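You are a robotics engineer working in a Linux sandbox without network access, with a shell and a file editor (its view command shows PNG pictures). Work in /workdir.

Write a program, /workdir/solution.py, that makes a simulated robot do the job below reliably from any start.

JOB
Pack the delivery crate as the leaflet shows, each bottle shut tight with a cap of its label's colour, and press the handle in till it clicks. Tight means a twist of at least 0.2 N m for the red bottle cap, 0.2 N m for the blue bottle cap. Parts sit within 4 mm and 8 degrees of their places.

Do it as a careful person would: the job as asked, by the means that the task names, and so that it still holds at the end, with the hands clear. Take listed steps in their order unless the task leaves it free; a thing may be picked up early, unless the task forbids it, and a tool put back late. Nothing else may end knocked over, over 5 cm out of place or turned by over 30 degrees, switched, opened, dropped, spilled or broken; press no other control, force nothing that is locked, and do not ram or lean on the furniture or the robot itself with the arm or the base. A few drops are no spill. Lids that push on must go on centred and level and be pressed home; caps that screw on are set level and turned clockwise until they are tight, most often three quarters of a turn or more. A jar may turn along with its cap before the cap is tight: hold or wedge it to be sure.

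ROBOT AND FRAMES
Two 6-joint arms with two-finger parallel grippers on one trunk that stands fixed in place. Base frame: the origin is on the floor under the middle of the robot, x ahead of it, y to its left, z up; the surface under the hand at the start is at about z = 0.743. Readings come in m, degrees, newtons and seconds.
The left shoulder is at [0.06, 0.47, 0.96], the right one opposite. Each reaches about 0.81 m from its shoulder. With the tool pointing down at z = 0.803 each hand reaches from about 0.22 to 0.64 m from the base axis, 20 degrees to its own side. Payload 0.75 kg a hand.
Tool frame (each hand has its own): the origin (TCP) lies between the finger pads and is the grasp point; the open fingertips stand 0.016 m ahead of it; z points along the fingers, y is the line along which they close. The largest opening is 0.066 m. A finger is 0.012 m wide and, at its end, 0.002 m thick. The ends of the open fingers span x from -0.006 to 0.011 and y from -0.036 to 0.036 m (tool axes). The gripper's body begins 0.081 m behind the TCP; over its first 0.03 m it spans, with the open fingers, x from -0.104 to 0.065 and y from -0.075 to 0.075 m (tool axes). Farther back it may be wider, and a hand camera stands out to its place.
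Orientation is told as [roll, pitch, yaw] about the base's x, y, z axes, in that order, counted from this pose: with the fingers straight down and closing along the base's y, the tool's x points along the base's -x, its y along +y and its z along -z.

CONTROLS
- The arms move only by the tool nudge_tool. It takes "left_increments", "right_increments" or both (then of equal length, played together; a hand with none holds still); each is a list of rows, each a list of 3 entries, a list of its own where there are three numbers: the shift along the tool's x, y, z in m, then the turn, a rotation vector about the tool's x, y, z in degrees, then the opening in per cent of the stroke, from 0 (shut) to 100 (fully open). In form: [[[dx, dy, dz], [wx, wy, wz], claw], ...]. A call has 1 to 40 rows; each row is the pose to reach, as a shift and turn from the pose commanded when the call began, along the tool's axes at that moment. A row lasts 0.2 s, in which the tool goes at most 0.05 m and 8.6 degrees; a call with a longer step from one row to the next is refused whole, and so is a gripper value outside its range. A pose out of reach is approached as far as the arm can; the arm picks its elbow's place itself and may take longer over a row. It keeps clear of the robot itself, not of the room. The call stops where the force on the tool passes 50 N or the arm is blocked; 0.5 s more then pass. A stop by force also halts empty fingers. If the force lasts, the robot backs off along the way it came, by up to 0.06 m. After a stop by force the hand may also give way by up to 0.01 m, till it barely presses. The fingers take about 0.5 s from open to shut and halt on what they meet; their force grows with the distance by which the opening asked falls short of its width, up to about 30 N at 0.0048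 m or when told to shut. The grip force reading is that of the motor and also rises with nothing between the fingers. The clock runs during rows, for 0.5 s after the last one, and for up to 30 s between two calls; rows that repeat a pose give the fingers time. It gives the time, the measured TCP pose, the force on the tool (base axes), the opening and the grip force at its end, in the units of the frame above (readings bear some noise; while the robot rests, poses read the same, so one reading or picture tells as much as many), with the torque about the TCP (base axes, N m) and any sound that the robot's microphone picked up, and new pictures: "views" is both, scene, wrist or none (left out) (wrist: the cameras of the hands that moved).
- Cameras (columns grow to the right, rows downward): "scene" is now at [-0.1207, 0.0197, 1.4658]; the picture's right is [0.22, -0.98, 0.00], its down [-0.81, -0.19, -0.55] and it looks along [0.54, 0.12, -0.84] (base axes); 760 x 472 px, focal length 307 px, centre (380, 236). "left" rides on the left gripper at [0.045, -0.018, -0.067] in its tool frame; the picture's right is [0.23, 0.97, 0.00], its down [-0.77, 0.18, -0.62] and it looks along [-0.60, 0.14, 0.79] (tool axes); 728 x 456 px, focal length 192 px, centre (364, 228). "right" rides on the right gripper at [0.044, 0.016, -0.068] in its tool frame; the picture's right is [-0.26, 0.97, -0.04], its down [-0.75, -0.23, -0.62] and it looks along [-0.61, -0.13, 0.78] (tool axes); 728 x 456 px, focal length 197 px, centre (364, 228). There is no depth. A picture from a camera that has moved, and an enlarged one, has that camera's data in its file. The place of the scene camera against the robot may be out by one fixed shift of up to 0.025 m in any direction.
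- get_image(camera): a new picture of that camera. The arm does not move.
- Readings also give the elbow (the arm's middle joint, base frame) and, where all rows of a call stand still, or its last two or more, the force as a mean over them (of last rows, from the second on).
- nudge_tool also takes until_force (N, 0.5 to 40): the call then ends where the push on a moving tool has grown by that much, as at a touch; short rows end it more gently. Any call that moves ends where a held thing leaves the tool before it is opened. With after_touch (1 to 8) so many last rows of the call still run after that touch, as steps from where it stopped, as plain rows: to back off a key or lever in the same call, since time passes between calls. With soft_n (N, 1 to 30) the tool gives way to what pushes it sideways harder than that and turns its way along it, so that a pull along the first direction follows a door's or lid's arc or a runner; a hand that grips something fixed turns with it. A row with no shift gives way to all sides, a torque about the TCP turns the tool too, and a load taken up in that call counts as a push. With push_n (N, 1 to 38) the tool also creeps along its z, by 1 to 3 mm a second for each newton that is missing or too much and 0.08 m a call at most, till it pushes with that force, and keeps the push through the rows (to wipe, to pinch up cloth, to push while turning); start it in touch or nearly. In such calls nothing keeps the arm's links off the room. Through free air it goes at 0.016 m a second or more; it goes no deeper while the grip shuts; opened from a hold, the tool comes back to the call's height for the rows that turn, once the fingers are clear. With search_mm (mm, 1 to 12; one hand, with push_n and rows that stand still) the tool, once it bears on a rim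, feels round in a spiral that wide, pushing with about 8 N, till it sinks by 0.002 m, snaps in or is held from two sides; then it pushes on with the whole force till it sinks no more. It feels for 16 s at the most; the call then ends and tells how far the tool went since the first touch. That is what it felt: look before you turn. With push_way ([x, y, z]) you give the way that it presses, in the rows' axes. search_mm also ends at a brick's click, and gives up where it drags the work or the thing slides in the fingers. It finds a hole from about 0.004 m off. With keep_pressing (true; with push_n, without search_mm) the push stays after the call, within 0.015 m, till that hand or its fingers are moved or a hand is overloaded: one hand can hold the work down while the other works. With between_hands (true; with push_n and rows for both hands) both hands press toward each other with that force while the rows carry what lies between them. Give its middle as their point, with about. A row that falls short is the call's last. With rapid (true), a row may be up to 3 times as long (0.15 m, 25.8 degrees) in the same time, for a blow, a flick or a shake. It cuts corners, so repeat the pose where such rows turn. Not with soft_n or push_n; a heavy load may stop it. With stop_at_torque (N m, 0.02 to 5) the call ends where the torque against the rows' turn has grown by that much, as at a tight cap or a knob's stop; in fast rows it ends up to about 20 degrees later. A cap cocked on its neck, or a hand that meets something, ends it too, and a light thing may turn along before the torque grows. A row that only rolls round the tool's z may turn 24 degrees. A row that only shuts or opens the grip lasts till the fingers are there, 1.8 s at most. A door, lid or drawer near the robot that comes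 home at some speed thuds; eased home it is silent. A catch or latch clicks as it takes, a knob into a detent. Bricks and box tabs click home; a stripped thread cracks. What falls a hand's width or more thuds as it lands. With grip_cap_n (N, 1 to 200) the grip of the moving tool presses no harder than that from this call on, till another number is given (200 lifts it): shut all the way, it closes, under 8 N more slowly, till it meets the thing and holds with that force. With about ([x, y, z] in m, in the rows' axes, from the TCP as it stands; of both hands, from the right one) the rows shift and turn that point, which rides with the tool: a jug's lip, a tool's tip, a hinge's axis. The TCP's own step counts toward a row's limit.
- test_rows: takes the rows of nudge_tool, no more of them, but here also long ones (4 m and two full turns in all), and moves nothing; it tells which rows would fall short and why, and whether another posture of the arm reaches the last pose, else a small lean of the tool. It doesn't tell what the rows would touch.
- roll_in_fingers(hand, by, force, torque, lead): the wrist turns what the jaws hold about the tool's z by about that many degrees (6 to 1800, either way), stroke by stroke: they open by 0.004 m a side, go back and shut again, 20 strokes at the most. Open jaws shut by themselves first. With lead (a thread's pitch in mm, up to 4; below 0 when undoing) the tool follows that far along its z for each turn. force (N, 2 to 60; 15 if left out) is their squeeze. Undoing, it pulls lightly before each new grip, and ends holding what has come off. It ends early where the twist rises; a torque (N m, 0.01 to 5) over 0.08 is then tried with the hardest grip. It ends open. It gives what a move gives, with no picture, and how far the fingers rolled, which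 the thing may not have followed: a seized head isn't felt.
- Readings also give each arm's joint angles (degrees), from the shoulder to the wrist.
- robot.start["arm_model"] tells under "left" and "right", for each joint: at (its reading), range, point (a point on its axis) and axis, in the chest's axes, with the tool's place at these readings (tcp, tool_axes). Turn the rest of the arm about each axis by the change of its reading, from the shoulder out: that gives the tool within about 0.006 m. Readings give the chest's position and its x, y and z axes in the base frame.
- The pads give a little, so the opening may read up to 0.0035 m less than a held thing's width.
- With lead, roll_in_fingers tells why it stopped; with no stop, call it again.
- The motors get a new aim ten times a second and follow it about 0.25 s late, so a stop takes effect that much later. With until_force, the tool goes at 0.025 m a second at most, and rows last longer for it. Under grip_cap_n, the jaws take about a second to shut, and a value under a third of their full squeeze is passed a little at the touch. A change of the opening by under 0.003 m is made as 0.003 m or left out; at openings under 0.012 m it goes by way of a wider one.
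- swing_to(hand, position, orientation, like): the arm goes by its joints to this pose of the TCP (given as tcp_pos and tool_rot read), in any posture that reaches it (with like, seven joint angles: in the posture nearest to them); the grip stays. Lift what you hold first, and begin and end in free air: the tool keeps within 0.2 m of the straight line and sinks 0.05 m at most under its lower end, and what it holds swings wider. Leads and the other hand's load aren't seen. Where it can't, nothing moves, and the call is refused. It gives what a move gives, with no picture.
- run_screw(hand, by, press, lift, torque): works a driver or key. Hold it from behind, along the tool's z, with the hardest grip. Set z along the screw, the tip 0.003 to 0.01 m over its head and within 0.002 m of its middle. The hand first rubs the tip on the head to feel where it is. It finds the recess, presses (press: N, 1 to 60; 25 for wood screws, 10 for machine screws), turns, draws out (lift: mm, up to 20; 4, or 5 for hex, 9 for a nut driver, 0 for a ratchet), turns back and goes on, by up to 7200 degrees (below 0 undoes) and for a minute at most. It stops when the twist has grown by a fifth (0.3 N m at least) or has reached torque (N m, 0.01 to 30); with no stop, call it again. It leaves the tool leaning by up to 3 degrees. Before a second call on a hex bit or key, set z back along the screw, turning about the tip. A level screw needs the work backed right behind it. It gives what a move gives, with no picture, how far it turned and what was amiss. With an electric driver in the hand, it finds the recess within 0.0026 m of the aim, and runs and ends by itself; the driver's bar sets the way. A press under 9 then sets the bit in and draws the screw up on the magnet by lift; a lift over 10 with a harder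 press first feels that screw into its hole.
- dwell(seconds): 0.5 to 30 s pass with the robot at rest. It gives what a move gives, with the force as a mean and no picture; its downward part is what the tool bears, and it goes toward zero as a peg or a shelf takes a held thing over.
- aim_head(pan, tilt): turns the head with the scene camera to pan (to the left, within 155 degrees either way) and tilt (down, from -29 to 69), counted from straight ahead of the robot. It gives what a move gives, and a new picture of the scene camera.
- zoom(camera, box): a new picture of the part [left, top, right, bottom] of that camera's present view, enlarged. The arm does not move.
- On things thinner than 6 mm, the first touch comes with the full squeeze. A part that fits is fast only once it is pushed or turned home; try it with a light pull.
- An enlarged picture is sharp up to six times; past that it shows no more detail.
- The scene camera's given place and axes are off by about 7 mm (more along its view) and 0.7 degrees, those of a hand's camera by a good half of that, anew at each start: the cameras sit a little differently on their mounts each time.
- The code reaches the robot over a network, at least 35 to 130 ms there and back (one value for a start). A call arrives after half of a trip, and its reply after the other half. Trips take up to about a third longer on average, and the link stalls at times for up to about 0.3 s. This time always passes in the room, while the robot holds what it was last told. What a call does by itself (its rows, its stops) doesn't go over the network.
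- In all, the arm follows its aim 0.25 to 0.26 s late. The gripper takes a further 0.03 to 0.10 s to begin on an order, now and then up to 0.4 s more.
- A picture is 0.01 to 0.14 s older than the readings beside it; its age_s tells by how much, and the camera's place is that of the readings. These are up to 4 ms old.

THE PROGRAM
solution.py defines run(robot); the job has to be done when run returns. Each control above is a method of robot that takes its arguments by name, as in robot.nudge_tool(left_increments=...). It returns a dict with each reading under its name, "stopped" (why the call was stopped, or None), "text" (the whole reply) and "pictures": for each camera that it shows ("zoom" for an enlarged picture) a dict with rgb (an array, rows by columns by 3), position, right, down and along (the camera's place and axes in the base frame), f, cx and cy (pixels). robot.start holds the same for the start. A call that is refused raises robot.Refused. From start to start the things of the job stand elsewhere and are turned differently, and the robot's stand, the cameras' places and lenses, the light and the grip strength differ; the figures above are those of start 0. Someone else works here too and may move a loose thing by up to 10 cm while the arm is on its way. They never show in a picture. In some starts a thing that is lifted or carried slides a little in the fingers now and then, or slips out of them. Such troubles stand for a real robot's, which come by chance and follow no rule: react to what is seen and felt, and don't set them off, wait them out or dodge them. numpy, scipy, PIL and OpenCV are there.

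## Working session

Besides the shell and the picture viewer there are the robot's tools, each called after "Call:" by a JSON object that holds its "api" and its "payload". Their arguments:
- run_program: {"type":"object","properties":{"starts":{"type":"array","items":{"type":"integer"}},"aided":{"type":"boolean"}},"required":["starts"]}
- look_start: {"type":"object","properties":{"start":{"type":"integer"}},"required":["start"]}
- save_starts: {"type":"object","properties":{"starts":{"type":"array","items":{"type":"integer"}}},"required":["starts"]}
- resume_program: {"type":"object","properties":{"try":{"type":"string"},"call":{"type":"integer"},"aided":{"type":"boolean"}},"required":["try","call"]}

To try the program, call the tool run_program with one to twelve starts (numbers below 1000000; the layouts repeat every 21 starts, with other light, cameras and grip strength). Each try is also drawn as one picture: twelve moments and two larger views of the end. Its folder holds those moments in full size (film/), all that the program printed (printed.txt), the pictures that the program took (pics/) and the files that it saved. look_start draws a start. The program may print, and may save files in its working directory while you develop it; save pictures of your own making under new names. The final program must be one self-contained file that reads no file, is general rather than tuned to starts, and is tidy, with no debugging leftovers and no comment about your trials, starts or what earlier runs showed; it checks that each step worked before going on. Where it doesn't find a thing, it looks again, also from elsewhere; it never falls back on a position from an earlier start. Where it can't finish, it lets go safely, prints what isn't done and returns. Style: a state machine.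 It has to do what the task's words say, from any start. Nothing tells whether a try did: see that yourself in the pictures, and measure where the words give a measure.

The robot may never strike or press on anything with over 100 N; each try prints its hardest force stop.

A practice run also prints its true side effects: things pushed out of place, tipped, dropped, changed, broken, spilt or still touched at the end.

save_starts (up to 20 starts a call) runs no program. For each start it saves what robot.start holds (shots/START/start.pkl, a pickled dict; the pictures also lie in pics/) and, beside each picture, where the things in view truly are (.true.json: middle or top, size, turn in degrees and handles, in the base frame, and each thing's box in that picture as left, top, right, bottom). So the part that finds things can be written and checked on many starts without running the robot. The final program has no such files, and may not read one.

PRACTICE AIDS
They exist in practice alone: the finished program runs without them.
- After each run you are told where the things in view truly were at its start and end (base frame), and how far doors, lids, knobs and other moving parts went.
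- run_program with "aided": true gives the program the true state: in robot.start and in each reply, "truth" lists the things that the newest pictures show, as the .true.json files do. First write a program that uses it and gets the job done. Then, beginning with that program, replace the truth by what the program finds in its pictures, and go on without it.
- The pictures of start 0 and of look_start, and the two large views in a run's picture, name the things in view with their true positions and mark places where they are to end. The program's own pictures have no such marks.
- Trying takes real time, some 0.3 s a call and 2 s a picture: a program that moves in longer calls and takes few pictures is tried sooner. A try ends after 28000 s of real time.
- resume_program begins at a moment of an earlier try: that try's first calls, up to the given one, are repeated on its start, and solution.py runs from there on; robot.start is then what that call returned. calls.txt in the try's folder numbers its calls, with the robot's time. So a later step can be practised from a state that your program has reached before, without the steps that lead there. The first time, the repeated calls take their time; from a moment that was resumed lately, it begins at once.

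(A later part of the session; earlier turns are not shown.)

```bash
cd /workdir && cat src/geom.py src/models.py
```

```text
import itertools
import math
from dataclasses import dataclass, field

import cv2
import numpy as np
from scipy import ndimage
from scipy.spatial import ConvexHull
from scipy.spatial.transform import Rotation

# ---------------------------------------------------------------- geometry

MM = 1e-3
DEG = math.pi / 180
X, Y, Z = np.eye(3)


def unit(v):
    v = np.asarray(v, float)
    return v / np.maximum(np.linalg.norm(v, axis=-1, keepdims=True), 1e-12)


def norm(v):
    return float(np.linalg.norm(v))


def wrap(angle, period=2 * math.pi):
    return (angle + period / 2) % period - period / 2


def rot(vector):
    return cv2.Rodrigues(np.asarray(vector, float))[0]


def rotvec(matrix):
    return Rotation.from_matrix(matrix).as_rotvec()


def pose(position=(0, 0, 0), rotation=None):
    T = np.eye(4)
    T[:3, 3] = position
    if rotation is not None:
        T[:3, :3] = rotation
    return T


def upright(x, y, z, yaw):
    return pose((x, y, z), rot(Z * yaw))


def yaw_of(T):
    return math.atan2(T[1, 0], T[0, 0])


def lean_of(T):
    return math.acos(min(1.0, max(-1.0, T[2, 2])))


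def inverse(T):
    return pose(-T[:3, :3].T @ T[:3, 3], T[:3, :3].T)


def apply(T, points):
    return np.asarray(points, float) @ T[:3, :3].T + T[:3, 3]


def shifted(T, shift):
    return pose(T[:3, 3] + shift, T[:3, :3])


def nudged(T, step):
    """T shifted by step[:3] and turned about its own origin by step[3:], in the outer axes."""
    return pose(T[:3, 3] + step[:3], rot(step[3:]) @ T[:3, :3])


def step_to(A, B):
    """The step for which nudged(A, step) is B."""
    return np.r_[B[:3, 3] - A[:3, 3], rotvec(B[:3, :3] @ A[:3, :3].T)]


# ---------------------------------------------------------------- kinematics

TOOL_DOWN = np.diag([-1.0, 1.0, -1.0])
UPPER_ARM, FOREARM, HAND = 0.30594, 0.300, 0.1997
ELBOW_OFFSET = 11.31 * DEG
JOINT_LOW = np.array([-170, -100, 14, -170, -100, -171]) * DEG
JOINT_HIGH = np.array([170, 68, 174, 170, 123, 171]) * DEG


def tool_pose(position, angles):
    return pose(position, Rotation.from_euler("xyz", angles, degrees=True).as_matrix() @ TOOL_DOWN)


def tool_angles(T):
    return Rotation.from_matrix(T[:3, :3] @ TOOL_DOWN).as_euler("xyz", degrees=True)


def tool_axes(heading, tilt=0.0):
    """Fingers closing level, pointing down but for a tilt toward the heading."""
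    return rot(Z * heading) @ rot(-Y * tilt) @ TOOL_DOWN


def forward(shoulder, q):
    """Tool pose, joint axes and points on them, for joint angles counted as on the right arm."""
    R = rot(Z * q[0])
    side = R[:, 1]
    elbow = shoulder + R @ rot(Y * (q[1] + ELBOW_OFFSET))[:, 2] * UPPER_ARM
    R = R @ rot(Y * (q[1] + q[2]))
    along = R[:, 2]
    wrist = elbow + along * FOREARM
    R = R @ rot(Z * q[3]) @ rot(Y * q[4])
    axes = np.array([Z, side, side, along, R[:, 1], R[:, 2]])
    points = np.array([shoulder, shoulder, elbow, wrist, wrist, wrist])
    return pose(wrist + R[:, 2] * HAND, R @ rot(Z * q[5])), axes, points


def jacobian(shoulder, q):
    T, axes, points = forward(shoulder, q)
    return np.vstack([np.cross(axes, T[:3, 3] - points).T, axes.T])


def joints_for(shoulder, T):
    """Elbow-up joint angles for a tool pose; the arm is stretched where that is out of reach."""
    w = T[:3, 3] - T[:3, 2] * HAND - shoulder
    bend = math.acos(np.clip((w @ w - UPPER_ARM ** 2 - FOREARM ** 2) / (2 * UPPER_ARM * FOREARM), -1, 1))
    q0 = math.atan2(w[1], w[0])
    q1 = (math.atan2(math.hypot(w[0], w[1]), w[2]) - ELBOW_OFFSET
          - math.atan2(FOREARM * math.sin(bend), UPPER_ARM + FOREARM * math.cos(bend)))
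    q2 = bend + ELBOW_OFFSET
    M = (rot(Z * q0) @ rot(Y * (q1 + q2))).T @ T[:3, :3]
    return np.array([q0, q1, q2, math.atan2(M[1, 2], M[0, 2]), math.acos(np.clip(M[2, 2], -1, 1)),
                     math.atan2(M[2, 1], -M[2, 0])])


def within_limits(q, margin=0.0):
    return bool(np.all(q > JOINT_LOW + margin) and np.all(q < JOINT_HIGH - margin))


class Linkage:
    """An arm's true geometry: errors of the joints' zeros, of the shoulder's place and of the tool's."""

    SPREAD = np.r_[np.array([0.8, 0.4, 0.4, 2.2, 2, 2.2]) * DEG, np.array([7, 2.5, 1.5, 0.7, 0.7, 1]) * MM, [0.3 * DEG] * 3]

    def __init__(self, shoulder):
        self.shoulder, self.errors = np.asarray(shoulder, float), np.zeros(len(self.SPREAD))

    def tool(self, q, errors=None):
        e = self.errors if errors is None else errors
        return forward(self.shoulder + e[6:9], q + e[:6])[0] @ pose(e[9:12], rot(e[12:]))

    def joints(self, T):
        e = self.errors
        return joints_for(self.shoulder + e[6:9], T @ inverse(pose(e[9:12], rot(e[12:])))) - e[:6]


# ---------------------------------------------------------------- shapes

GREEN, WOOD, RED, BLUE, CYAN, BROWN, GREY, YELLOW, BLACK, OPAQUE, CLEAR = range(11)


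class Solid:
    """A convex piece of one colour, given by its corners in mm.

    OPAQUE pieces only hide what is behind them, CLEAR ones only take up room."""

    def __init__(self, corners, colour, traced=True):
        self.corners = np.asarray(corners, float) * MM
        self.colour = colour
        self.traced = traced and colour < OPAQUE
        self.middle = (self.corners.min(0) + self.corners.max(0)) / 2
        self.radius = np.linalg.norm(self.corners - self.middle, axis=1).max()
        hull = ConvexHull(self.corners)
        planes, face = np.unique(np.round(hull.equations, 6) + 0.0, axis=0, return_inverse=True)
        self.normals, self.offsets = planes[:, :3], -planes[:, 3]
        self.edges = []
        for i, (triangle, others) in enumerate(zip(hull.simplices, hull.neighbors)):
            for k, j in enumerate(others):
                sides = self.normals[face[i]], self.normals[face[j]]
                if j > i and sides[0] @ sides[1] < 0.99999:
                    self.edges.append((*self.corners[np.delete(triangle, k)], *sides))

    def edge_points(self, spacing):
        """Rows of point, direction of its edge and the normals of the two faces there."""
        rows = []
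        for a, b, n1, n2 in self.edges:
            count = max(1, round(norm(b - a) / spacing))
            rows += [(a + (b - a) * (k + 0.5) / count, unit(b - a), n1, n2) for k in range(count)]
        return np.array(rows)


class Shape:
    """A rigid set of solids with its origin in the middle of its foot."""

    def __init__(self, name, solids, symmetry=1, colour=WOOD):
        self.name, self.solids, self.symmetry, self.colour = name, solids, symmetry, colour
        self.corners = np.vstack([s.corners for s in solids])
        self.low, self.high = self.corners.min(0), self.corners.max(0)
        self.middle, self.radius = (self.low + self.high) / 2, norm(self.high - self.low) / 2
        traced = [(s.edge_points(2 * MM), s.colour) for s in solids if s.traced]
        self.trace = np.vstack([np.zeros((0, 4, 3))] + [rows for rows, _ in traced])
        self.trace_colour = np.array([colour for rows, colour in traced for _ in rows], int)
        skin = np.vstack([self.corners] + [s.edge_points(5 * MM)[:, 0] for s in solids])
        self.skin = skin[np.unique(np.round(skin / (4 * MM)), axis=0, return_index=True)[1]]


def span(extent):
    return (-extent / 2, extent / 2) if np.isscalar(extent) else extent


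def box(x, y, z):
    return list(itertools.product(span(x), span(y), span(z)))


def plate(x, y, z):
    return list(itertools.product(span(x), span(y), [z]))


def ring(diameter, z, sides=40):
    return [(diameter / 2 * math.cos(a), diameter / 2 * math.sin(a), z)
            for a in np.arange(sides) * 2 * math.pi / sides]


def rounded_square(side, radius, z):
    core = side / 2 - radius
    return [(i * (core + radius * math.cos(a)), j * (core + radius * math.sin(a)), z)
            for i in (-1, 1) for j in (-1, 1) for a in np.linspace(0, math.pi / 2, 6)]


FLOOR, RIM = 10, 64.2


def crate_shape():
    wall = (FLOOR, RIM)
    solids = [Solid(box(173.8, 139.8, (0, FLOOR)), WOOD)]
    for s, colour in ((-1, RED), (1, BLUE)):
        solids += [Solid(box(159.6, (62.3 * s, 69.9 * s), wall), WOOD),
                   Solid(box(27.2, (58.5 * s, 62.3 * s), wall), WOOD),
                   Solid(box((79.8 * s, 86.9 * s), 139.8, wall), colour),
                   Solid(box((97 * s, 101 * s), 29, (24, 57)), OPAQUE)]
        for t in (-1, 1):
            solids += [Solid(box((75.8 * s, 79.8 * s), (3.4 * t, 62.3 * t), wall), colour),
                       Solid(box((20.3 * t, 75.8 * t), (58.5 * s, 62.3 * s), wall), WOOD),
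                       Solid(box((86.9 * s, 97 * s), (10.6 * t, 14.5 * t), (24, 57)), OPAQUE)]
    return Shape("crate", solids)


def bottle_shape(name, label, drink):
    def body(side, *heights):
        return [corner for z in heights for corner in rounded_square(side, 8.3, z)]

    return Shape(name, [Solid(body(51, 3.5, 55), drink), Solid(body(53.7, 55, 92.1), label),
                        Solid(body(52, 92.1) + ring(47, 107, 16) + ring(36, 115, 16), drink, traced=False),
                        Solid(body(53.7, 0, 55), CLEAR),
                        Solid(ring(30, 115, 16) + ring(30, 137.7, 16), CLEAR)], symmetry=4, colour=label)


def cap_shape(name, colour):
    return Shape(name, [Solid(ring(35.4, 0) + ring(35.4, 16.1), colour)], symmetry=0, colour=colour)


def handle_shape():
    bar = [(x, y, 161.3 + z) for x in (-87.6, 87.6) for y, z, _ in ring(19.7, 0, 24)]
    legs = [Solid(box((87.6 * s, 96.1 * s), 19.6, (0.6, 174)), WOOD) for s in (-1, 1)]
    return Shape("handle", legs + [Solid(bar, BROWN)], symmetry=2)


def finger_shape(s):
    """The finger on the side s of the tool's y, with the jaws shut."""
    tip = plate((-1.8, 8.0), (0.1 * s, 1.7 * s), 16)
    waist = plate((-17.7, 16.9), (4.5 * s, 21.6 * s), -28.6)
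    root = plate((-27.6, 34.4), (5 * s, 30 * s), -52)
    return Shape("finger", [Solid(tip + waist, BLACK), Solid(waist + root, OPAQUE),
                            Solid(root + plate((-30, 29), (6 * s, 30 * s), -84), OPAQUE)])


CRATE = crate_shape()
LONG_DIVIDER = Shape("long divider", [Solid(box(157.6, 6, (0, 23.7)), WOOD), Solid(box(27.1, 6, (23.7, 48)), WOOD)]
                     + [Solid(box((20.4 * s, 78.8 * s), 6, (23.7, 48)), WOOD) for s in (-1, 1)], symmetry=2)
SHORT_DIVIDER = Shape("short divider", [Solid(box(123.6, 6, (24.1, 48)), WOOD)]
                      + [Solid(box((3.4 * s, 61.8 * s), 6, (0, 24.1)), WOOD) for s in (-1, 1)], symmetry=2)
STAND = Shape("stand", [Solid(box(80, 103.6, (0, 5.5)), WOOD)]
              + [Solid(box(80, (y + 3.8 * s, y + 11.6 * s), (5.5, 18.8)), WOOD) for y in (-40, 0, 40) for s in (-1, 1)],
              symmetry=2)
ICE_PACK = Shape("ice pack", [Solid(box(53.6, 25.6, (0, 85.7)) + plate(47.8, 20, 89.3), CYAN),
                              Solid(ring(12, 89.3, 12) + ring(12, 96, 12), OPAQUE)], symmetry=2, colour=CYAN)
BOTTLE = {RED: bottle_shape("red bottle", RED, BLACK), BLUE: bottle_shape("blue bottle", BLUE, WOOD)}
CAP = {RED: cap_shape("red cap", RED), BLUE: cap_shape("blue cap", BLUE)}
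HANDLE = handle_shape()
FINGERS = {s: finger_shape(s) for s in (-1, 1)}
PALM = Shape("palm", [Solid(box((-32, 36), 156, (-118, -80)), OPAQUE),
                      Solid(box((-108, -30), 50, (-152, -94)), OPAQUE),
                      Solid(box((-34, 24), 60, (-225, -118)), OPAQUE)])
LENS_HOUSING = Shape("camera", [Solid(box(22, 22, (-24, -1)), OPAQUE)])
LIMB = Shape("limb", [Solid(box(64, 80, (-20, 320)), OPAQUE)])
PLATFORM = Shape("platform", [Solid(box((-300, 170), 1160, (800, 840)), OPAQUE)])
```

```bash
cd /workdir && cat src/vision.py
```

```text
# ---------------------------------------------------------------- frames and pictures

class Frame:
    """A pose T in its parent's frame (in the base frame if it has no parent)."""

    def __init__(self, T, parent=None):
        self.T, self.parent = T, parent

    @property
    def pose(self):
        return self.T if self.parent is None else self.parent.pose @ self.T

    def put(self, T, parent=None):
        """Set the pose in the base frame, and ride on parent from now on."""
        self.T, self.parent = (T if parent is None else inverse(parent.pose) @ T), parent

    def rides_on(self, frame):
        return self is frame or (self.parent is not None and self.parent.rides_on(frame))


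class Body(Frame):
    def __init__(self, shape, T, parent=None, scale=1.0):
        super().__init__(T, parent)
        self.shape, self.scale = shape, scale

    def point(self, local):
        return apply(self.pose, np.asarray(local) * self.scale)

    @property
    def middle(self):
        return self.point(self.shape.middle)

    def distance(self, points, far=0.03):
        """How far each point lies outside of the body, at least; no more than far is told."""
        local = apply(inverse(self.pose), points) / self.scale
        result = np.full(len(local), far / self.scale)
        near = np.all((local > self.shape.low - far) & (local < self.shape.high + far), axis=1)
        if near.any():
            each = [(local[near] @ s.normals.T - s.offsets).max(1) for s in self.shape.solids]
            result[near] = np.minimum(result[near], np.min(each, axis=0))
        return result * self.scale


# Each colour is a stretch between two points (log red/green, log blue/green), from shade to full light.
HUES = {GREEN: ((-0.14, -0.16), (-0.22, -0.20)), WOOD: ((0.12, -0.27), (0.28, -0.40)),
        RED: ((0.62, -0.05), (1.50, 0.0)), BLUE: ((-0.30, 0.36), (-0.65, 0.80)),
        CYAN: ((-0.36, 0.08), (-0.75, 0.14)), BROWN: ((0.30, -0.21), (0.46, -0.30)),
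        GREY: ((0.0, 0.05), (0.02, -0.05)), YELLOW: ((0.05, -0.70), (0.35, -1.40))}


def colour_table():
    grid = np.stack(np.meshgrid(*[np.linspace(-2, 2, 201)] * 2, indexing="ij"), axis=-1)
    gaps = []
    for a, b in np.array([HUES[c] for c in range(len(HUES))]):
        along = np.clip((grid - a) @ (b - a) / ((b - a) @ (b - a)), 0, 1)
        gaps.append(np.linalg.norm(grid - a - along[..., None] * (b - a), axis=-1))
    weights = np.exp((np.min(gaps, axis=0) - np.array(gaps)) / 0.04)
    shares = weights / weights.sum(0)
    shares[WOOD] += 0.6 * shares[BROWN]
    return np.concatenate([shares, 1 - shares[[GREEN]], 0 * shares[:2]]).astype(np.float32)


COLOUR_TABLE = colour_table()


def chroma(rgb):
    logs = np.log(rgb + 5.0)
    return logs[..., 0] - logs[..., 1], logs[..., 2] - logs[..., 1]


def camera_pose(data):
    axes = np.c_[data["right"], data["down"], data["along"]]
    return pose(data["position"], Rotation.from_matrix(axes).as_matrix())


class Picture:
    """A picture taken from the frame eye, with the robot's parts where they were at the time."""

    def __init__(self, data, eye, gains, robot_parts):
        self.eye, self.robot_parts, self.f = eye, robot_parts, data["f"]
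        self.centre = np.array([data["cx"], data["cy"]]) - 0.5
        self.rgb = cv2.GaussianBlur(data["rgb"].astype(np.float32) * np.float32(gains), (0, 0), 0.7)
        self.size = np.array(self.rgb.shape[1::-1])
        self.level = float(np.percentile(self.rgb[::8, ::8, 1], 85))
        self.maps = {}

    def colour_cast(self, table):
        """The gains that give the table its usual green."""
        points = np.array(list(itertools.product(np.linspace(0.25, 0.7, 30), np.linspace(-0.5, 0.5, 60), [table])))
        eye = self.eye.pose[:3, 3]
        pixels, depth = self.project(points)
        rgb = self.sample(pixels[self.contains(pixels) & (depth > 0) & (cast(eye, points - eye, self.robot_parts)[1] < 0)])
        hues = np.stack(chroma(rgb[rgb[:, 1] > 0.4 * self.level]), axis=1)
        peak = np.median(hues, axis=0)
        for share in (70, 50, 50):
            gaps = np.linalg.norm(hues - peak, axis=1)
            peak = np.median(hues[gaps <= np.percentile(gaps, share)], axis=0)
        red, blue = np.mean(HUES[GREEN], axis=0) - peak
        return np.exp([red, 0, blue])

    def project(self, points):
        local = apply(inverse(self.eye.pose), points)
        depth = local[..., 2]
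        return self.centre + self.f * local[..., :2] / np.maximum(depth, 1e-3)[..., None], depth

    def rays(self, pixels):
        """Directions whose length along the camera's axis is one."""
        flat = (np.asarray(pixels, float) - self.centre) / self.f
        return np.concatenate([flat, np.ones(flat.shape[:-1] + (1,))], axis=-1) @ self.eye.pose[:3, :3].T

    def on_level(self, pixels, z):
        eye, rays = self.eye.pose[:3, 3], self.rays(pixels)
        return eye + rays * ((z - eye[2]) / np.minimum(rays[..., 2], -1e-3))[..., None]

    def contains(self, pixels, margin=3):
        return np.all((pixels > margin) & (pixels < self.size - 1 - margin), axis=-1)

    def may_show(self, body):
        pixels, depth = self.project(body.point(body.shape.corners))
        return depth.max() > 0 and np.all(pixels.max(0) > 0) and np.all(pixels.min(0) < self.size)

    def sample(self, pixels):
        flat = np.asarray(pixels, np.float32).reshape(-1, 2)
        rows = np.resize(flat, (len(flat) // 1024 + 1, 1024, 2))
        values = cv2.remap(self.rgb, rows, None, cv2.INTER_LINEAR, borderMode=cv2.BORDER_REPLICATE)
        return values.reshape(-1, 3)[:len(flat)].reshape(np.shape(pixels)[:-1] + (3,))

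    def likeness(self, rgb, colour):
        """From 0 to 1, how much these values look like that colour (one, or one for each)."""
        a, b = (np.clip((c + 2) * 50 + 0.5, 0, 200).astype(int) for c in chroma(rgb))
        share = COLOUR_TABLE[colour, a, b]
        light = rgb.max(-1) / self.level
        black = np.maximum(share * np.clip((0.8 - light) / 0.25, 0, 1), np.clip((0.4 - light) / 0.15, 0, 1))
        return np.where(colour == BLACK, black, share)

    def mask(self, colour):
        return cv2.blur(self.likeness(self.rgb, colour).astype(np.float32), (3, 3)) > 0.45

    def cells(self, pixels):
        return tuple(np.clip(pixels[..., k] + 0.5, 0, self.size[k] - 1).astype(int) for k in (1, 0))

    def outside_of(self, colour, pixels):
        """How many pixels these lie outside of that colour's patches; below zero inside."""
        if colour not in self.maps:
            inside = self.mask(colour).astype(np.uint8)
            outer, inner = (cv2.distanceTransform(m, cv2.DIST_L2, 3) for m in (1 - inside, inside))
            self.maps[colour] = np.clip(np.round(outer - inner), -120, 120).astype(np.int8)
        return self.maps[colour][self.cells(pixels)].astype(np.float32)

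    def off_edge(self, pixels, normals):
        """How many pixels these lie from an edge that faces their way."""
        if "edges" not in self.maps:
            grey = np.sqrt(self.rgb.max(-1) / self.level) * 400
            du, dv = (cv2.Sobel(grey, cv2.CV_32F, *order) for order in ((1, 0), (0, 1)))
            edges, facing = cv2.Canny(du.astype(np.int16), dv.astype(np.int16), 50, 110) > 0, np.arctan2(dv, du)
            gaps = [cv2.distanceTransform(np.uint8(~edges | (abs(wrap(facing - k * math.pi / 8, math.pi)) > 0.4)), cv2.DIST_L2, 3)
                    for k in range(8)]
            self.maps["edges"] = np.minimum(gaps, 120).astype(np.uint8)
        facing = np.round(np.arctan2(normals[:, 1], normals[:, 0]) * 8 / math.pi).astype(int) % 8
        return self.maps["edges"][(facing, *self.cells(pixels))].astype(np.float32)

    def patches(self, colour, scene):
        """The pixels of each patch of that colour which the scene's bodies do not account for."""
        mask = self.mask(colour)[::2, ::2]
        pixels = np.argwhere(mask)[:, ::-1] * 2
        taken = np.zeros_like(mask)
        taken[mask] = np.isin(cast(self.eye.pose[:3, 3], self.rays(pixels), scene)[2], (colour, BROWN, OPAQUE))
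        left = mask & ~ndimage.binary_dilation(taken, iterations=2)
        labels, count = ndimage.label(ndimage.binary_dilation(left))
        return [np.argwhere((labels == k) & left)[:, ::-1] * 2 for k in np.flatnonzero(np.bincount(labels[left]) > 12)]


def cast(eye, rays, bodies):
    """What each ray meets first: how far (in ray lengths), which body, its colour and normal there."""
    count = len(rays)
    depth, owner = np.full(count, np.inf), np.full(count, -1)
    colour, normal = np.full(count, GREEN), np.tile(Z, (count, 1))
    ways = unit(rays)
    bodies = bodies if count else []

    def passing(offset, radius, directions):
        if norm(offset) <= radius:
            return np.arange(len(directions))
        return np.flatnonzero(directions @ offset > math.sqrt(offset @ offset - radius ** 2))

    for index, body in enumerate(bodies):
        near = passing(body.middle - eye, body.shape.radius * body.scale, ways)
        if not len(near):
            continue
        T = body.pose
        origin = (eye - T[:3, 3]) @ T[:3, :3] / body.scale
        local, local_ways = rays[near] @ T[:3, :3] / body.scale, ways[near] @ T[:3, :3]
        for solid in body.shape.solids:
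            some = passing(solid.middle - origin, solid.radius, local_ways)
            if solid.colour == CLEAR or not len(some):
                continue
            slope = local[some] @ solid.normals.T + 1e-12
            reach = (solid.offsets - solid.normals @ origin) / slope
            entries = np.where(slope < 0, reach, -np.inf)
            entry = entries.max(1)
            rows = near[some]
            hit = (entry > 0) & (entry < np.where(slope > 0, reach, np.inf).min(1)) & (entry < depth[rows])
            rows = rows[hit]
            depth[rows], owner[rows], colour[rows] = entry[hit], index, solid.colour
            normal[rows] = solid.normals[entries[hit].argmax(1)] @ T[:3, :3].T
    return depth, owner, colour, normal


# ---------------------------------------------------------------- fitting shapes to edges

class Outline:
    """The points on a body's edges that a picture should show, with what lies on either side."""

    def __init__(self, body, picture, others, most=500):
        self.body, self.picture = body, picture
        bodies = [body] + [b for b in others + picture.robot_parts if b is not body]
        eye, axes = picture.eye.pose[:3, 3], body.pose[:3, :3]
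        trace = body.shape.trace[:None if picture.may_show(body) else 0]
        points = body.point(trace[:, 0])
        way, n1, n2 = (trace[:, k] @ axes.T for k in (1, 2, 3))
        seen1, seen2 = (((eye - points) * n).sum(1) > 0 for n in (n1, n2))
        pixels, depth = picture.project(points)
        sharp = (n1 * n2).sum(1) < 0.85
        rows = np.flatnonzero(((seen1 != seen2) | (sharp & seen1)) & (depth > 0.02) & picture.contains(pixels))
        rows = rows[np.unique(np.round(pixels[rows] / 2.5), axis=0, return_index=True)[1]]
        points, pixels, depth = points[rows], pixels[rows], depth[rows]
        along = unit(picture.project(points + way[rows] * 1e-4)[0] - pixels)
        across = np.stack([along[:, 1], -along[:, 0]], axis=1)
        probes = np.concatenate([pixels - 1.3 * across, pixels + 1.3 * across, pixels])
        far, owner, colour, normal = (v.reshape((3, len(rows)) + v.shape[1:]) for v in cast(eye, picture.rays(probes), bodies))
        own = body.shape.trace_colour[rows]
        fits = (owner[:2] == 0) & (colour[:2] == own)
        gap = np.where(fits, np.abs(np.minimum(far[:2], 9) - depth), 99)
        inner, each = gap.argmin(0), np.arange(len(rows))
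        outer = 1 - inner
        beyond = colour[outer, each]
        rise = normal[inner, each, 2] - normal[outer, each, 2]
        bent = (normal[0] * normal[1]).sum(1) < 0.85
        keep = (fits.any(0) & (far[2] > depth - 0.7 * MM) & (beyond != OPAQUE)
                & ((beyond != own) | (bent & (own != BLACK)))
                & ((owner[outer, each] == 0) | (far[outer, each] > depth - 1.5 * MM)))
        keep = np.flatnonzero(keep)
        self.length = len(keep)
        keep = keep[np.linspace(0, len(keep) - 1, min(most, len(keep))).astype(int)]
        self.local, self.colour = trace[rows[keep], 0], own[keep]
        self.outward = (across * np.where(inner == 0, 1, -1)[:, None])[keep]
        self.border = (beyond != own)[keep]
        self.brighter = np.where(np.abs(rise) > 0.6, np.sign(rise), 0)[keep]

    def match(self, reach):
        """For each point the likeliest edge within reach pixels: how far out it lies, and how sure it is."""
        picture = self.picture
        pixels = picture.project(self.body.point(self.local))[0]
        steps = np.arange(-math.ceil(reach) - 3, math.ceil(reach) + 4)
        line = pixels[:, None] + steps[:, None] * self.outward[:, None]
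        along = self.outward[:, None, ::-1] * (1, -1)
        profile = sum(picture.sample(line + k * along) for k in (-1.5, 0, 1.5)) / 3
        change = (profile[:, 2:] - profile[:, :-2]) / np.sqrt((profile[:, 1:-1].max(-1, keepdims=True) + 15) * picture.level)
        slope = np.linalg.norm(change, axis=-1)
        before, here, after = slope[:, 1:-3], slope[:, 2:-2], slope[:, 3:-1]
        like = picture.likeness(profile, self.colour[:, None])
        inside, outside = np.maximum(like[:, 1:-5], like[:, :-6]), np.minimum(like[:, 5:-1], like[:, 6:])
        right_way = change.sum(-1)[:, 2:-2] * self.brighter[:, None] <= 0
        sure = np.where(self.border[:, None], inside * (1 - outside), inside * right_way)
        sure = sure * np.clip((here - 0.025) / 0.06, 0, 1) * ((here >= before) & (here > after))
        best = (sure * here ** 0.3 / (1 + (steps[3:-3] / reach) ** 2)).argmax(1)
        a, b, c, sure = (v[np.arange(len(best)), best] for v in (before, here, after, sure))
        return steps[3:-3][best] + 0.5 * (a - c) / np.minimum(a - 2 * b + c, -1e-6) * (sure > 0), sure

    def nearness(self, points, blur):
        """For sets of trial places of the points: from 0 to 1, how well they follow the picture's edges."""
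        picture = self.picture
        pixels = picture.project(points)[0]
        miss = np.zeros(pixels.shape[:-1], np.float32)
        for colour in set(self.colour):
            rows = self.colour == colour
            miss[:, rows] = np.maximum(0, picture.outside_of(colour, pixels[:, rows] - 1.5 * self.outward[rows]))
            rows &= self.border
            miss[:, rows] += np.maximum(0, -picture.outside_of(colour, pixels[:, rows] + 1.5 * self.outward[rows]))
        miss[:, ~self.border] += picture.off_edge(pixels[:, ~self.border], self.outward[~self.border])
        return np.where(picture.contains(pixels, 0), blur / (blur + miss), 0.3).mean(-1)

    def agreement(self, slack=0.6 * MM):
        """The share of the outline that the picture bears out."""
        if not len(self.local):
            return 0.0
        depth = self.picture.project(self.body.point(self.local))[1]
        tolerance = 1.0 + slack * self.picture.f / depth
        offset, sure = self.match(float(np.median(tolerance)) + 0.5)
        weight = np.where(self.border, 1.0, 0.5)
        return float(weight @ ((np.abs(offset) < tolerance) & (sure > 0.2)) / weight.sum())


class Unknown:
    """A frame that a fit may move. The columns of spread are the steps (base axes, about pivot) of one sigma."""

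    def __init__(self, frame, spread, pivot=None):
        spread = np.asarray(spread, float)
        spread = np.diag(spread)[:, spread > 0] if spread.ndim == 1 else spread.copy()
        if pivot is not None:
            spread[:3] += np.cross(spread[3:].T, frame.pose[:3, 3] - pivot).T
        self.frame, self.start = frame, frame.T
        self.spread = self.outer_axes().T @ spread
        self.value = np.zeros(spread.shape[1])

    def outer_axes(self):
        parent = self.frame.parent
        return np.eye(6) if parent is None else np.kron(np.eye(2), parent.pose[:3, :3])

    def set(self, value):
        self.value = value
        self.frame.T = nudged(self.start, self.spread @ value)

    def effect(self, outline, points, pull):
        sign = int(outline.body.rides_on(self.frame)) - int(outline.picture.eye.rides_on(self.frame))
        if not sign:
            return np.zeros((len(points), len(self.value)))
        return sign * np.c_[pull, np.cross(points - self.frame.pose[:3, 3], pull)] @ self.outer_axes() @ self.spread


class UnknownScale:
    """The common size of some bodies."""

    def __init__(self, bodies, spread):
        self.bodies, self.spread, self.start, self.value = bodies, spread, bodies[0].scale, np.zeros(1)

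    def set(self, value):
        self.value = value
        for body in self.bodies:
            body.scale = self.start * math.exp(self.spread * value[0])

    def effect(self, outline, points, pull):
        growth = ((points - outline.body.pose[:3, 3]) * pull).sum(1, keepdims=True)
        return growth * self.spread * (outline.body in self.bodies)


class UnknownLinkage:
    """The errors of an arm, seen from its hand's frames at some joint angles."""

    def __init__(self, linkage, postures):
        self.linkage, self.postures, self.value = linkage, postures, linkage.errors / linkage.SPREAD
        self.slopes = {hand: np.transpose([step_to(linkage.tool(q), linkage.tool(q, linkage.errors + 0.01 * e)) * 100
                                           for e in np.diag(linkage.SPREAD)]) for hand, q in postures}

    def set(self, value):
        self.value, self.linkage.errors = value, value * self.linkage.SPREAD
        for hand, q in self.postures:
            hand.T = self.linkage.tool(q)

    def effect(self, outline, points, pull):
        hand = outline.picture.eye.parent
        if hand not in self.slopes:
            return np.zeros((len(points), len(self.value)))
        return -np.c_[pull, np.cross(points - hand.T[:3, 3], pull)] @ self.slopes[hand]

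    def follow_hands(self):
        """Take the errors that explain best where the hands' frames stand now."""
        weight = 1 / loose(4 * MM, 0.5 * DEG)
        J = np.vstack([self.slopes[hand] * weight[:, None] for hand, _ in self.postures])
        miss = np.concatenate([step_to(self.linkage.tool(q), hand.T) * weight for hand, q in self.postures])
        self.set(self.value + np.linalg.solve(J.T @ J + np.eye(len(self.value)), J.T @ miss - self.value))


def loose(shift, turn):
    return np.array([shift] * 3 + [turn] * 3)


def sliding(shift, turn):
    return np.array([shift, shift, 0, 0, 0, turn])


def fit(pictures, bodies, unknowns, scene, reaches=(6, 4, 2.5, 1.5, 1), most=400):
    """Move the unknowns till the bodies' edges lie on the pictures' edges, seeking reaches mm around.

    Gives the covariance of the unknowns' values."""
    ends = np.cumsum([len(u.value) for u in unknowns])
    normal = np.eye(ends[-1])
    for reach in reaches:
        matches = []
        for picture, body in itertools.product(pictures, bodies):
            outline = Outline(body, picture, scene, most)
            if len(outline.local) < 8:
                continue
            pixels, depth = picture.project(body.point(outline.local))
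            fineness = picture.f / np.median(depth) * MM
            radius = float(np.clip(reach * max(fineness, picture.f / 200), 2, 30))
            offset, sure = outline.match(radius)
            sure = sure * np.where(outline.border, 1.0, 0.6 if reach < 3 else 0.15)
            sure *= min(1.0, 60 / len(sure)) / (0.5 ** 2 + (0.3 * fineness) ** 2)
            matches.append((outline, pixels + offset[:, None] * outline.outward, sure, radius))
        for tighten in (1.0, 0.6, 0.4, 0.3):
            values = np.concatenate([u.value for u in unknowns])
            normal, right = np.eye(len(values)), -values
            for outline, targets, sure, radius in matches:
                picture = outline.picture
                points = outline.body.point(outline.local)
                pixels, depth = picture.project(points)
                miss = ((targets - pixels) * outline.outward).sum(1)
                inward = -((pixels - picture.centre) * outline.outward).sum(1)
                pull = np.c_[outline.outward * picture.f, inward] / depth[:, None] @ picture.eye.pose[:3, :3].T
                J = np.hstack([u.effect(outline, points, pull) for u in unknowns])
                weight = sure / (1 + (miss / max(0.8, radius * tighten)) ** 2) ** 2 / max(1.0, reach / 2) ** 2
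                normal += J.T @ (J * weight[:, None])
                right += J.T @ (miss * weight)
            values = values + np.linalg.solve(normal, right)
            for unknown, value in zip(unknowns, np.split(values, ends[:-1])):
                unknown.set(value)
    return np.linalg.inv(normal)


def seek(frame, spread, pictures, bodies, scene, count=1200, pivot=None):
    """Move a frame to where the bodies follow the pictures' edges best, trying steps of about that spread."""
    outlines = [Outline(body, picture, scene, 60) for picture in pictures for body in bodies]
    outlines = [o for o in outlines if o.length > 5]
    weights = np.sqrt([o.length for o in outlines])
    random, best = np.random.default_rng(0), np.zeros((1, 6))
    pivot = frame.pose[:3, 3] if pivot is None else pivot
    spread = np.diag(spread) if np.ndim(spread) == 1 else spread
    for width, blur in ((1.0, 8), (0.5, 5), (0.25, 3), (0.12, 2), (0.06, 2)):
        values = np.vstack([best, best[random.integers(len(best), size=count)] + width * random.normal(size=(count, 6))])
        steps = values @ spread.T
        turns, shifts = Rotation.from_rotvec(steps[:, 3:]).as_matrix(), steps[:, None, :3]
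        score = -0.002 * (values ** 2 * spread.any(0)).sum(1)
        for outline, weight in zip(outlines, weights):
            points = outline.body.point(outline.local) - pivot
            points = points @ turns.transpose(0, 2, 1) + shifts if outline.body.rides_on(frame) else (points - shifts) @ turns
            score += outline.nearness(points + pivot, blur) * weight / weights.sum()
        best = values[np.argsort(-score)[:round(20 * width ** 0.5)]]
    frame.put(nudged(pose(pivot), spread @ best[0]) @ shifted(frame.pose, -pivot), frame.parent)
    return score.max()


def support(body, pictures, scene):
    """The share of a body's outline that the pictures bear out, and how many of its points they should show."""
    outlines = [Outline(body, picture, scene, 200) for picture in pictures]
    length = sum(o.length for o in outlines)
    return sum(o.agreement() * o.length for o in outlines) / max(1, length), length


def hunt(shape, scale, table, view, pictures, scene, rests=(np.eye(3),)):
    """Where a thing of that shape may lie on the table, going by a view: (support, body), the best first."""
    found, size = [], 2 * shape.radius * scale
    colour = shape.colour
    for patch in view.patches(colour, scene):
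        trials = []
        for rest in rests:
            marked = shape.trace[shape.trace_colour == colour, 0]
            mark = (marked.min(0) + marked.max(0)) / 2 * scale
            height = (rest @ mark)[2] - (shape.corners @ rest[2]).min() * scale
            spots = view.on_level(patch, table.T[2, 3] + height)
            spot, extent = (spots.min(0) + spots.max(0)) / 2, np.ptp(spots, axis=0).max()
            if not (0.12 * size < extent < 0.15 + 2 * size and 0.1 < spot[0] < 0.85 and abs(spot[1]) < 0.65):
                continue
            count = math.ceil(16 / shape.symmetry) if shape.symmetry else 1
            for yaw in np.arange(count) * math.pi / 8:
                turn = rot(Z * yaw) @ rest
                body = Body(shape, inverse(table.T) @ pose(spot - turn @ mark, turn), table, scale)
                spread = sliding(0.008 + 0.12 * extent, 9 * DEG * (count > 1))
                trials.append((seek(body, spread, [view], [body], scene, 300, spot), body))
        for score, body in sorted(trials, key=lambda trial: -trial[0])[:2]:
            if score > 0.4:
                fit(pictures, [body], [Unknown(body, sliding(5 * MM, 5 * DEG), body.middle)], scene, (4, 2, 1), 150)
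                share, length = support(body, pictures, scene)
                found.append((share * length / (length + 10), body))
    return sorted(found, key=lambda item: -item[0])
```

```bash
cd /workdir && cat tools/dev.py tools/common.py tools/bundle.py tools/t14.py tools/t12.py
```

```text
import sys,pickle,os,time,json
sys.path.insert(0,'/workdir/tools')
for _m in open('/workdir/src/ORDER').read().split():
    exec(compile(open(f'/workdir/src/{_m}.py').read(),f'src/{_m}.py','exec'))
np.set_printoptions(suppress=True,linewidth=200,precision=2)
exec(open('/workdir/tools/common.py').read())
SCALES=np.array([1.,1.057,0.93,0.972,0.936,1.027,0.94,0.954,1.02,1.007,1.021,0.953,0.908,0.915,0.941,0.968,0.915,0.924,0.93,1.051,0.926])*1.024
TRUE_SHAPES={'long divider':LONG_DIVIDER,'short divider':SHORT_DIVIDER,'ice pack':ICE_PACK,'black coffee bottle':BOTTLE[RED],'milk coffee bottle':BOTTLE[BLUE],'red bottle cap':CAP[RED],'blue bottle cap':CAP[BLUE],'carrying handle':HANDLE,'delivery crate':CRATE,'slotted stand':STAND}
def true_bodies(things,s):
    out=[]
    for t in things:
        if t['name'] not in TRUE_SHAPES: continue
        sh=TRUE_SHAPES[t['name']]; yaw=t['yaw']*DEG+(math.pi/2 if sh is ICE_PACK else 0)
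        R=rot(Z*yaw)
        if sh is HANDLE and t['tilt']>45: R=R@rot(X*math.pi/2)
        p=np.array(t['centre'])-R@sh.middle*s
        if sh is not HANDLE: p[2]=t['foot_top_z'][0]+0.0003
        out.append(Body(sh,pose(p,R),scale=s))
    return out
def overlay(pic,bodies,scene,k=1,gain=1.5,reach=2.5):
    im=cv2.resize(np.clip(pic.rgb*gain*100/pic.level,0,255).astype(np.uint8)[...,::-1],None,fx=k,fy=k,interpolation=cv2.INTER_CUBIC)
    for b in bodies:
        o=Outline(b,pic,scene,2000)
        if not len(o.local): continue
        px=pic.project(b.point(o.local))[0]; off,sure=o.match(reach)
        for p,f,s,bd in zip(px,off,sure,o.border):
            c=((0,255,0) if bd else (255,255,0)) if s>0.2 and abs(f)<1.5 else (255,0,255)
            q=np.round((p+0.5)*k-0.5).astype(int)
            im[q[1]:q[1]+1+(k>1),q[0]:q[0]+1+(k>1)]=c
    return im
def sheet(ims,cols,name,sc=1):
    ims=[cv2.resize(i,None,fx=sc,fy=sc,interpolation=cv2.INTER_AREA) for i in ims]
    h=max(i.shape[0] for i in ims);w=max(i.shape[1] for i in ims)
    ims=[cv2.copyMakeBorder(i,0,h-i.shape[0],0,w-i.shape[1],0) for i in ims]
    while len(ims)%cols: ims.append(np.zeros_like(ims[0]))
    cv2.imwrite(name,np.vstack([np.hstack(ims[i:i+cols]) for i in range(0,len(ims),cols)]))
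SH={'left':np.array([.06,.47,.96]),'right':np.array([.06,-.47,.96])}
def load(s,run='007'):
    L=pickle.load(open(f'runs/{run}_start{s}/log.pkl','rb')); T={}
    for _,_,r in L:
        for t in r.get('truth') or []:
            if not any(k[0]==t['name'] and norm(np.subtract(k[1],t['centre']))<.01 for k in T): T[(t['name'],tuple(t['centre']))]=t
    return L,list(T.values())
from shapefit import *
from multiprocessing import Pool
V=pickle.load(open('tmp/views.pkl','rb'))
def finger_pics(L,h,eyeT,gains,idx):
    hand=Frame(np.eye(4)); eye=Frame(eyeT,hand); P=[]
    for i in idx:
        r=L[i][2]; F=[Body(FINGERS[k],pose([0,k*r[h+'_grip_width']/2,0]),hand) for k in(-1,1)]
        P.append(Picture(r['pictures'][h],eye,gains,F))
    return eye,P
def setup(s,idx=None):
    L,T=load(s); st=L[0][2]; B=true_bodies(T,SCALES[s]); table=Frame(pose([0,0,min(b.pose[2,3] for b in B)]))
    for b in B:
        P=b.pose.copy(); 
        if b.shape is HANDLE: P[2,3]=table.T[2,3]+.010*b.scale
        else: P[2,3]=table.T[2,3]+(.006*b.scale if P[2,3]>table.T[2,3]+.003 else 0)
        b.put(P,table)
    vs=[v for v in V if v['s']==s]; cam=Frame(vs[0]['scene'])
    g=Picture(L[3][2]['pictures']['scene'],cam,1,[]).colour_cast(table.T[2,3])
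    pics=[Picture(L[i][2]['pictures']['zoom'],cam,g,[]) for i in range(4,8)]
    U=[Unknown(cam,loose(.02,1*DEG)),Unknown(table,[0,0,.0003,0,0,0]),UnknownScale(B,.004)]+[Unknown(b,sliding(.0003,.3*DEG)) for b in B]
    for h in ('left','right'):
        lk=Linkage(SH[h]); post=[]
        for v in [v for v in vs if v['h']==h][1:]:
            r=L[v['i']][2]; hand=Frame(v['T']); F=[Body(FINGERS[k],pose([0,k*r[h+'_grip_width']/2,0]),hand) for k in(-1,1)]
            pics.append(Picture(r['pictures'][h],Frame(v['mount'],hand),v['gains'],F)); post.append((hand,joints_for(SH[h],v['R'])))
        u=UnknownLinkage(lk,post); u.follow_hands(); U.append(u)
    return L,B,pics,U
def one(s):
    Linkage.SPREAD[9:12]=5*MM
    L,B,pics,U=setup(s); t=time.time()
    fit(pics,B,U,B,(4,2,1,1),150)
    A=[]
    for p in pics:
        O=[Outline(b,p,B) for b in B]; A.append(sum(o.agreement()*o.length for o in O)/sum(o.length for o in O))
    un=np.r_[[DEG]*6,[MM]*6,[DEG]*3]
    print(s,'%.0fs'%(time.time()-t),'ag %.2f %.2f (free %.2f)'%(np.mean(A[4:]),min(A[4:]),np.mean([v['ag'] for v in V if v['s']==s])),'sc %.4f'%(B[0].scale/SCALES[s]),*['\n   '+str(u.linkage.errors/un) for u in U[-2:]],flush=True)
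if __name__=='__main__':
    np.set_printoptions(precision=1,floatmode='fixed')
    Pool(2).map(one,[0,1,4,9,13,16])
from dev import *
from multiprocessing import Pool
CAM=pickle.load(open('tmp/cams.pkl','rb'))
def overview(L):
    ds=[L[i][2]['pictures']['zoom'] for i in range(4,8)]; d0=ds[0]; im=np.zeros((960,1540,3),np.uint8)
    for d in ds:
        u,v=round(d0['cx']-d['cx']),round(d0['cy']-d['cy']); im[v:v+472,u:u+760]=d['rgb']
    return {**d0,'rgb':cv2.resize(im[:936,:1512],None,fx=.5,fy=.5,interpolation=cv2.INTER_AREA),'f':d0['f']/2,'cx':d0['cx']/2,'cy':d0['cy']/2}
def overlap(a,b): return min(a.distance(b.point(b.shape.skin)).min(),b.distance(a.point(a.shape.skin)).min())<-1.5*MM or norm(a.middle-b.middle)<.012 and a.shape is b.shape
def one(s):
    L,T=load(s); B=true_bodies(T,SCALES[s]); t0=time.time()
    d=overview(L); cam=Frame(camera_pose(d)); table=Frame(pose([0,0,.738])); g=Picture(d,cam,1,[]).colour_cast(.74)
    W=Picture(d,cam,g,[]); tiles=[Picture(L[i][2]['pictures']['zoom'],cam,g,[]) for i in range(4,8)]
    c=[]
    for _,b in hunt(CRATE,1.0,table,W,tiles,[])[:3]:
        fit(tiles,[b],[Unknown(b,sliding(.01,.1)),UnknownScale([b],.05)],[],(8,6,4,3,2,1)); c.append((support(b,tiles,[])[0],b))
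    sc,crate=max(c,key=lambda t:t[0]); scene=[crate]; out='%d crate %.2f sc %.3f |'%(s,sc,crate.scale/SCALES[s])
    E=CAM[s]@inverse(cam.T)
    def err(b):
        e=CAM[s][:3,3]; p=e+(apply(E,b.middle)-e)*k; return min([norm((p-t.middle)[:2]) for t in B if t.shape is b.shape]+[.999])/MM
    k=(CAM[s][2,3]-min(b.pose[2,3] for b in B))/(cam.T[2,3]-.738)
    for sh,n in ((HANDLE,1),(ICE_PACK,2),(BOTTLE[BLUE],2),(BOTTLE[RED],2),(SHORT_DIVIDER,1),(LONG_DIVIDER,1),(SHORT_DIVIDER,1),(STAND,1),(CAP[RED],2),(CAP[BLUE],2)):
        out+=' '+''.join(w[0] for w in sh.name.upper().split()); m=0
        for sc,b in hunt(sh,crate.scale,table,W,tiles,scene):
            if any(overlap(b,o) for o in scene if sh is not STAND): continue
            m+=1
            if m>n or sc<.35: out+=' (%.2f)'%sc; break
            scene.append(b); out+=' %.2f'%sc+('' if err(b)<8 else '!%d'%err(b))
    print(out,'%.0fs'%(time.time()-t0),flush=True)
if __name__=='__main__': Pool(2).map(one,range(21),1)
from dev import *
np.set_printoptions(precision=2,floatmode='fixed',sign=' ')
def tau(sh,q):
    T,ax,pts=forward(sh,q); R=T[:3,:3]
    return np.array([sum(m*(np.cross(p-pts[j],-Z*9.81)@ax[j]) for k,(m,p) in enumerate([(0.8,pts[1]*.3+pts[2]*.7),(0.74,pts[2]*.38+pts[3]*.62),(0.75,pts[3]+R[:,2]*.095)]) if [1,2,5][k]>=j) for j in range(6)])
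for s in (0,9,4):
  L,_=load(s,'009')
  for h in ('left','right'):
    D=[]
    for i,(n,k,r) in enumerate(L):
        if i>45 and n=='swing_to' and k['hand']==h and i+4<len(L) and L[i+1][0]=='nudge_tool':
            E=[joints_for(SH[h],x[2]['cmd'][h])-joints_for(SH[h],tool_pose(x[2][h+'_tcp_pos'],x[2][h+'_tool_rot'])) for x in L[i+1:i+5]]
            q=joints_for(SH[h],r['cmd'][h]); up,dn=(E[1]+E[2])/2/DEG,(E[0]+E[3])/2/DEG
            D.append((tau(SH[h],q),(up+dn)/2,(up-dn)/2))
            if s==0 and h=='left': print(D[-1][0][[1,2,4]],D[-1][1],D[-1][2])
    D=np.array(D); print(s,h,'sag/tau',[(D[:,1,j]@D[:,0,j]/(D[:,0,j]@D[:,0,j])).round(2).item() for j in (1,2,4)],'half',D[:,2].mean(0),'q1 fit',np.polyfit(D[:,0,1],D[:,2,1],1),'sag1',np.polyfit(D[:,0,1],D[:,1,1],1))
```

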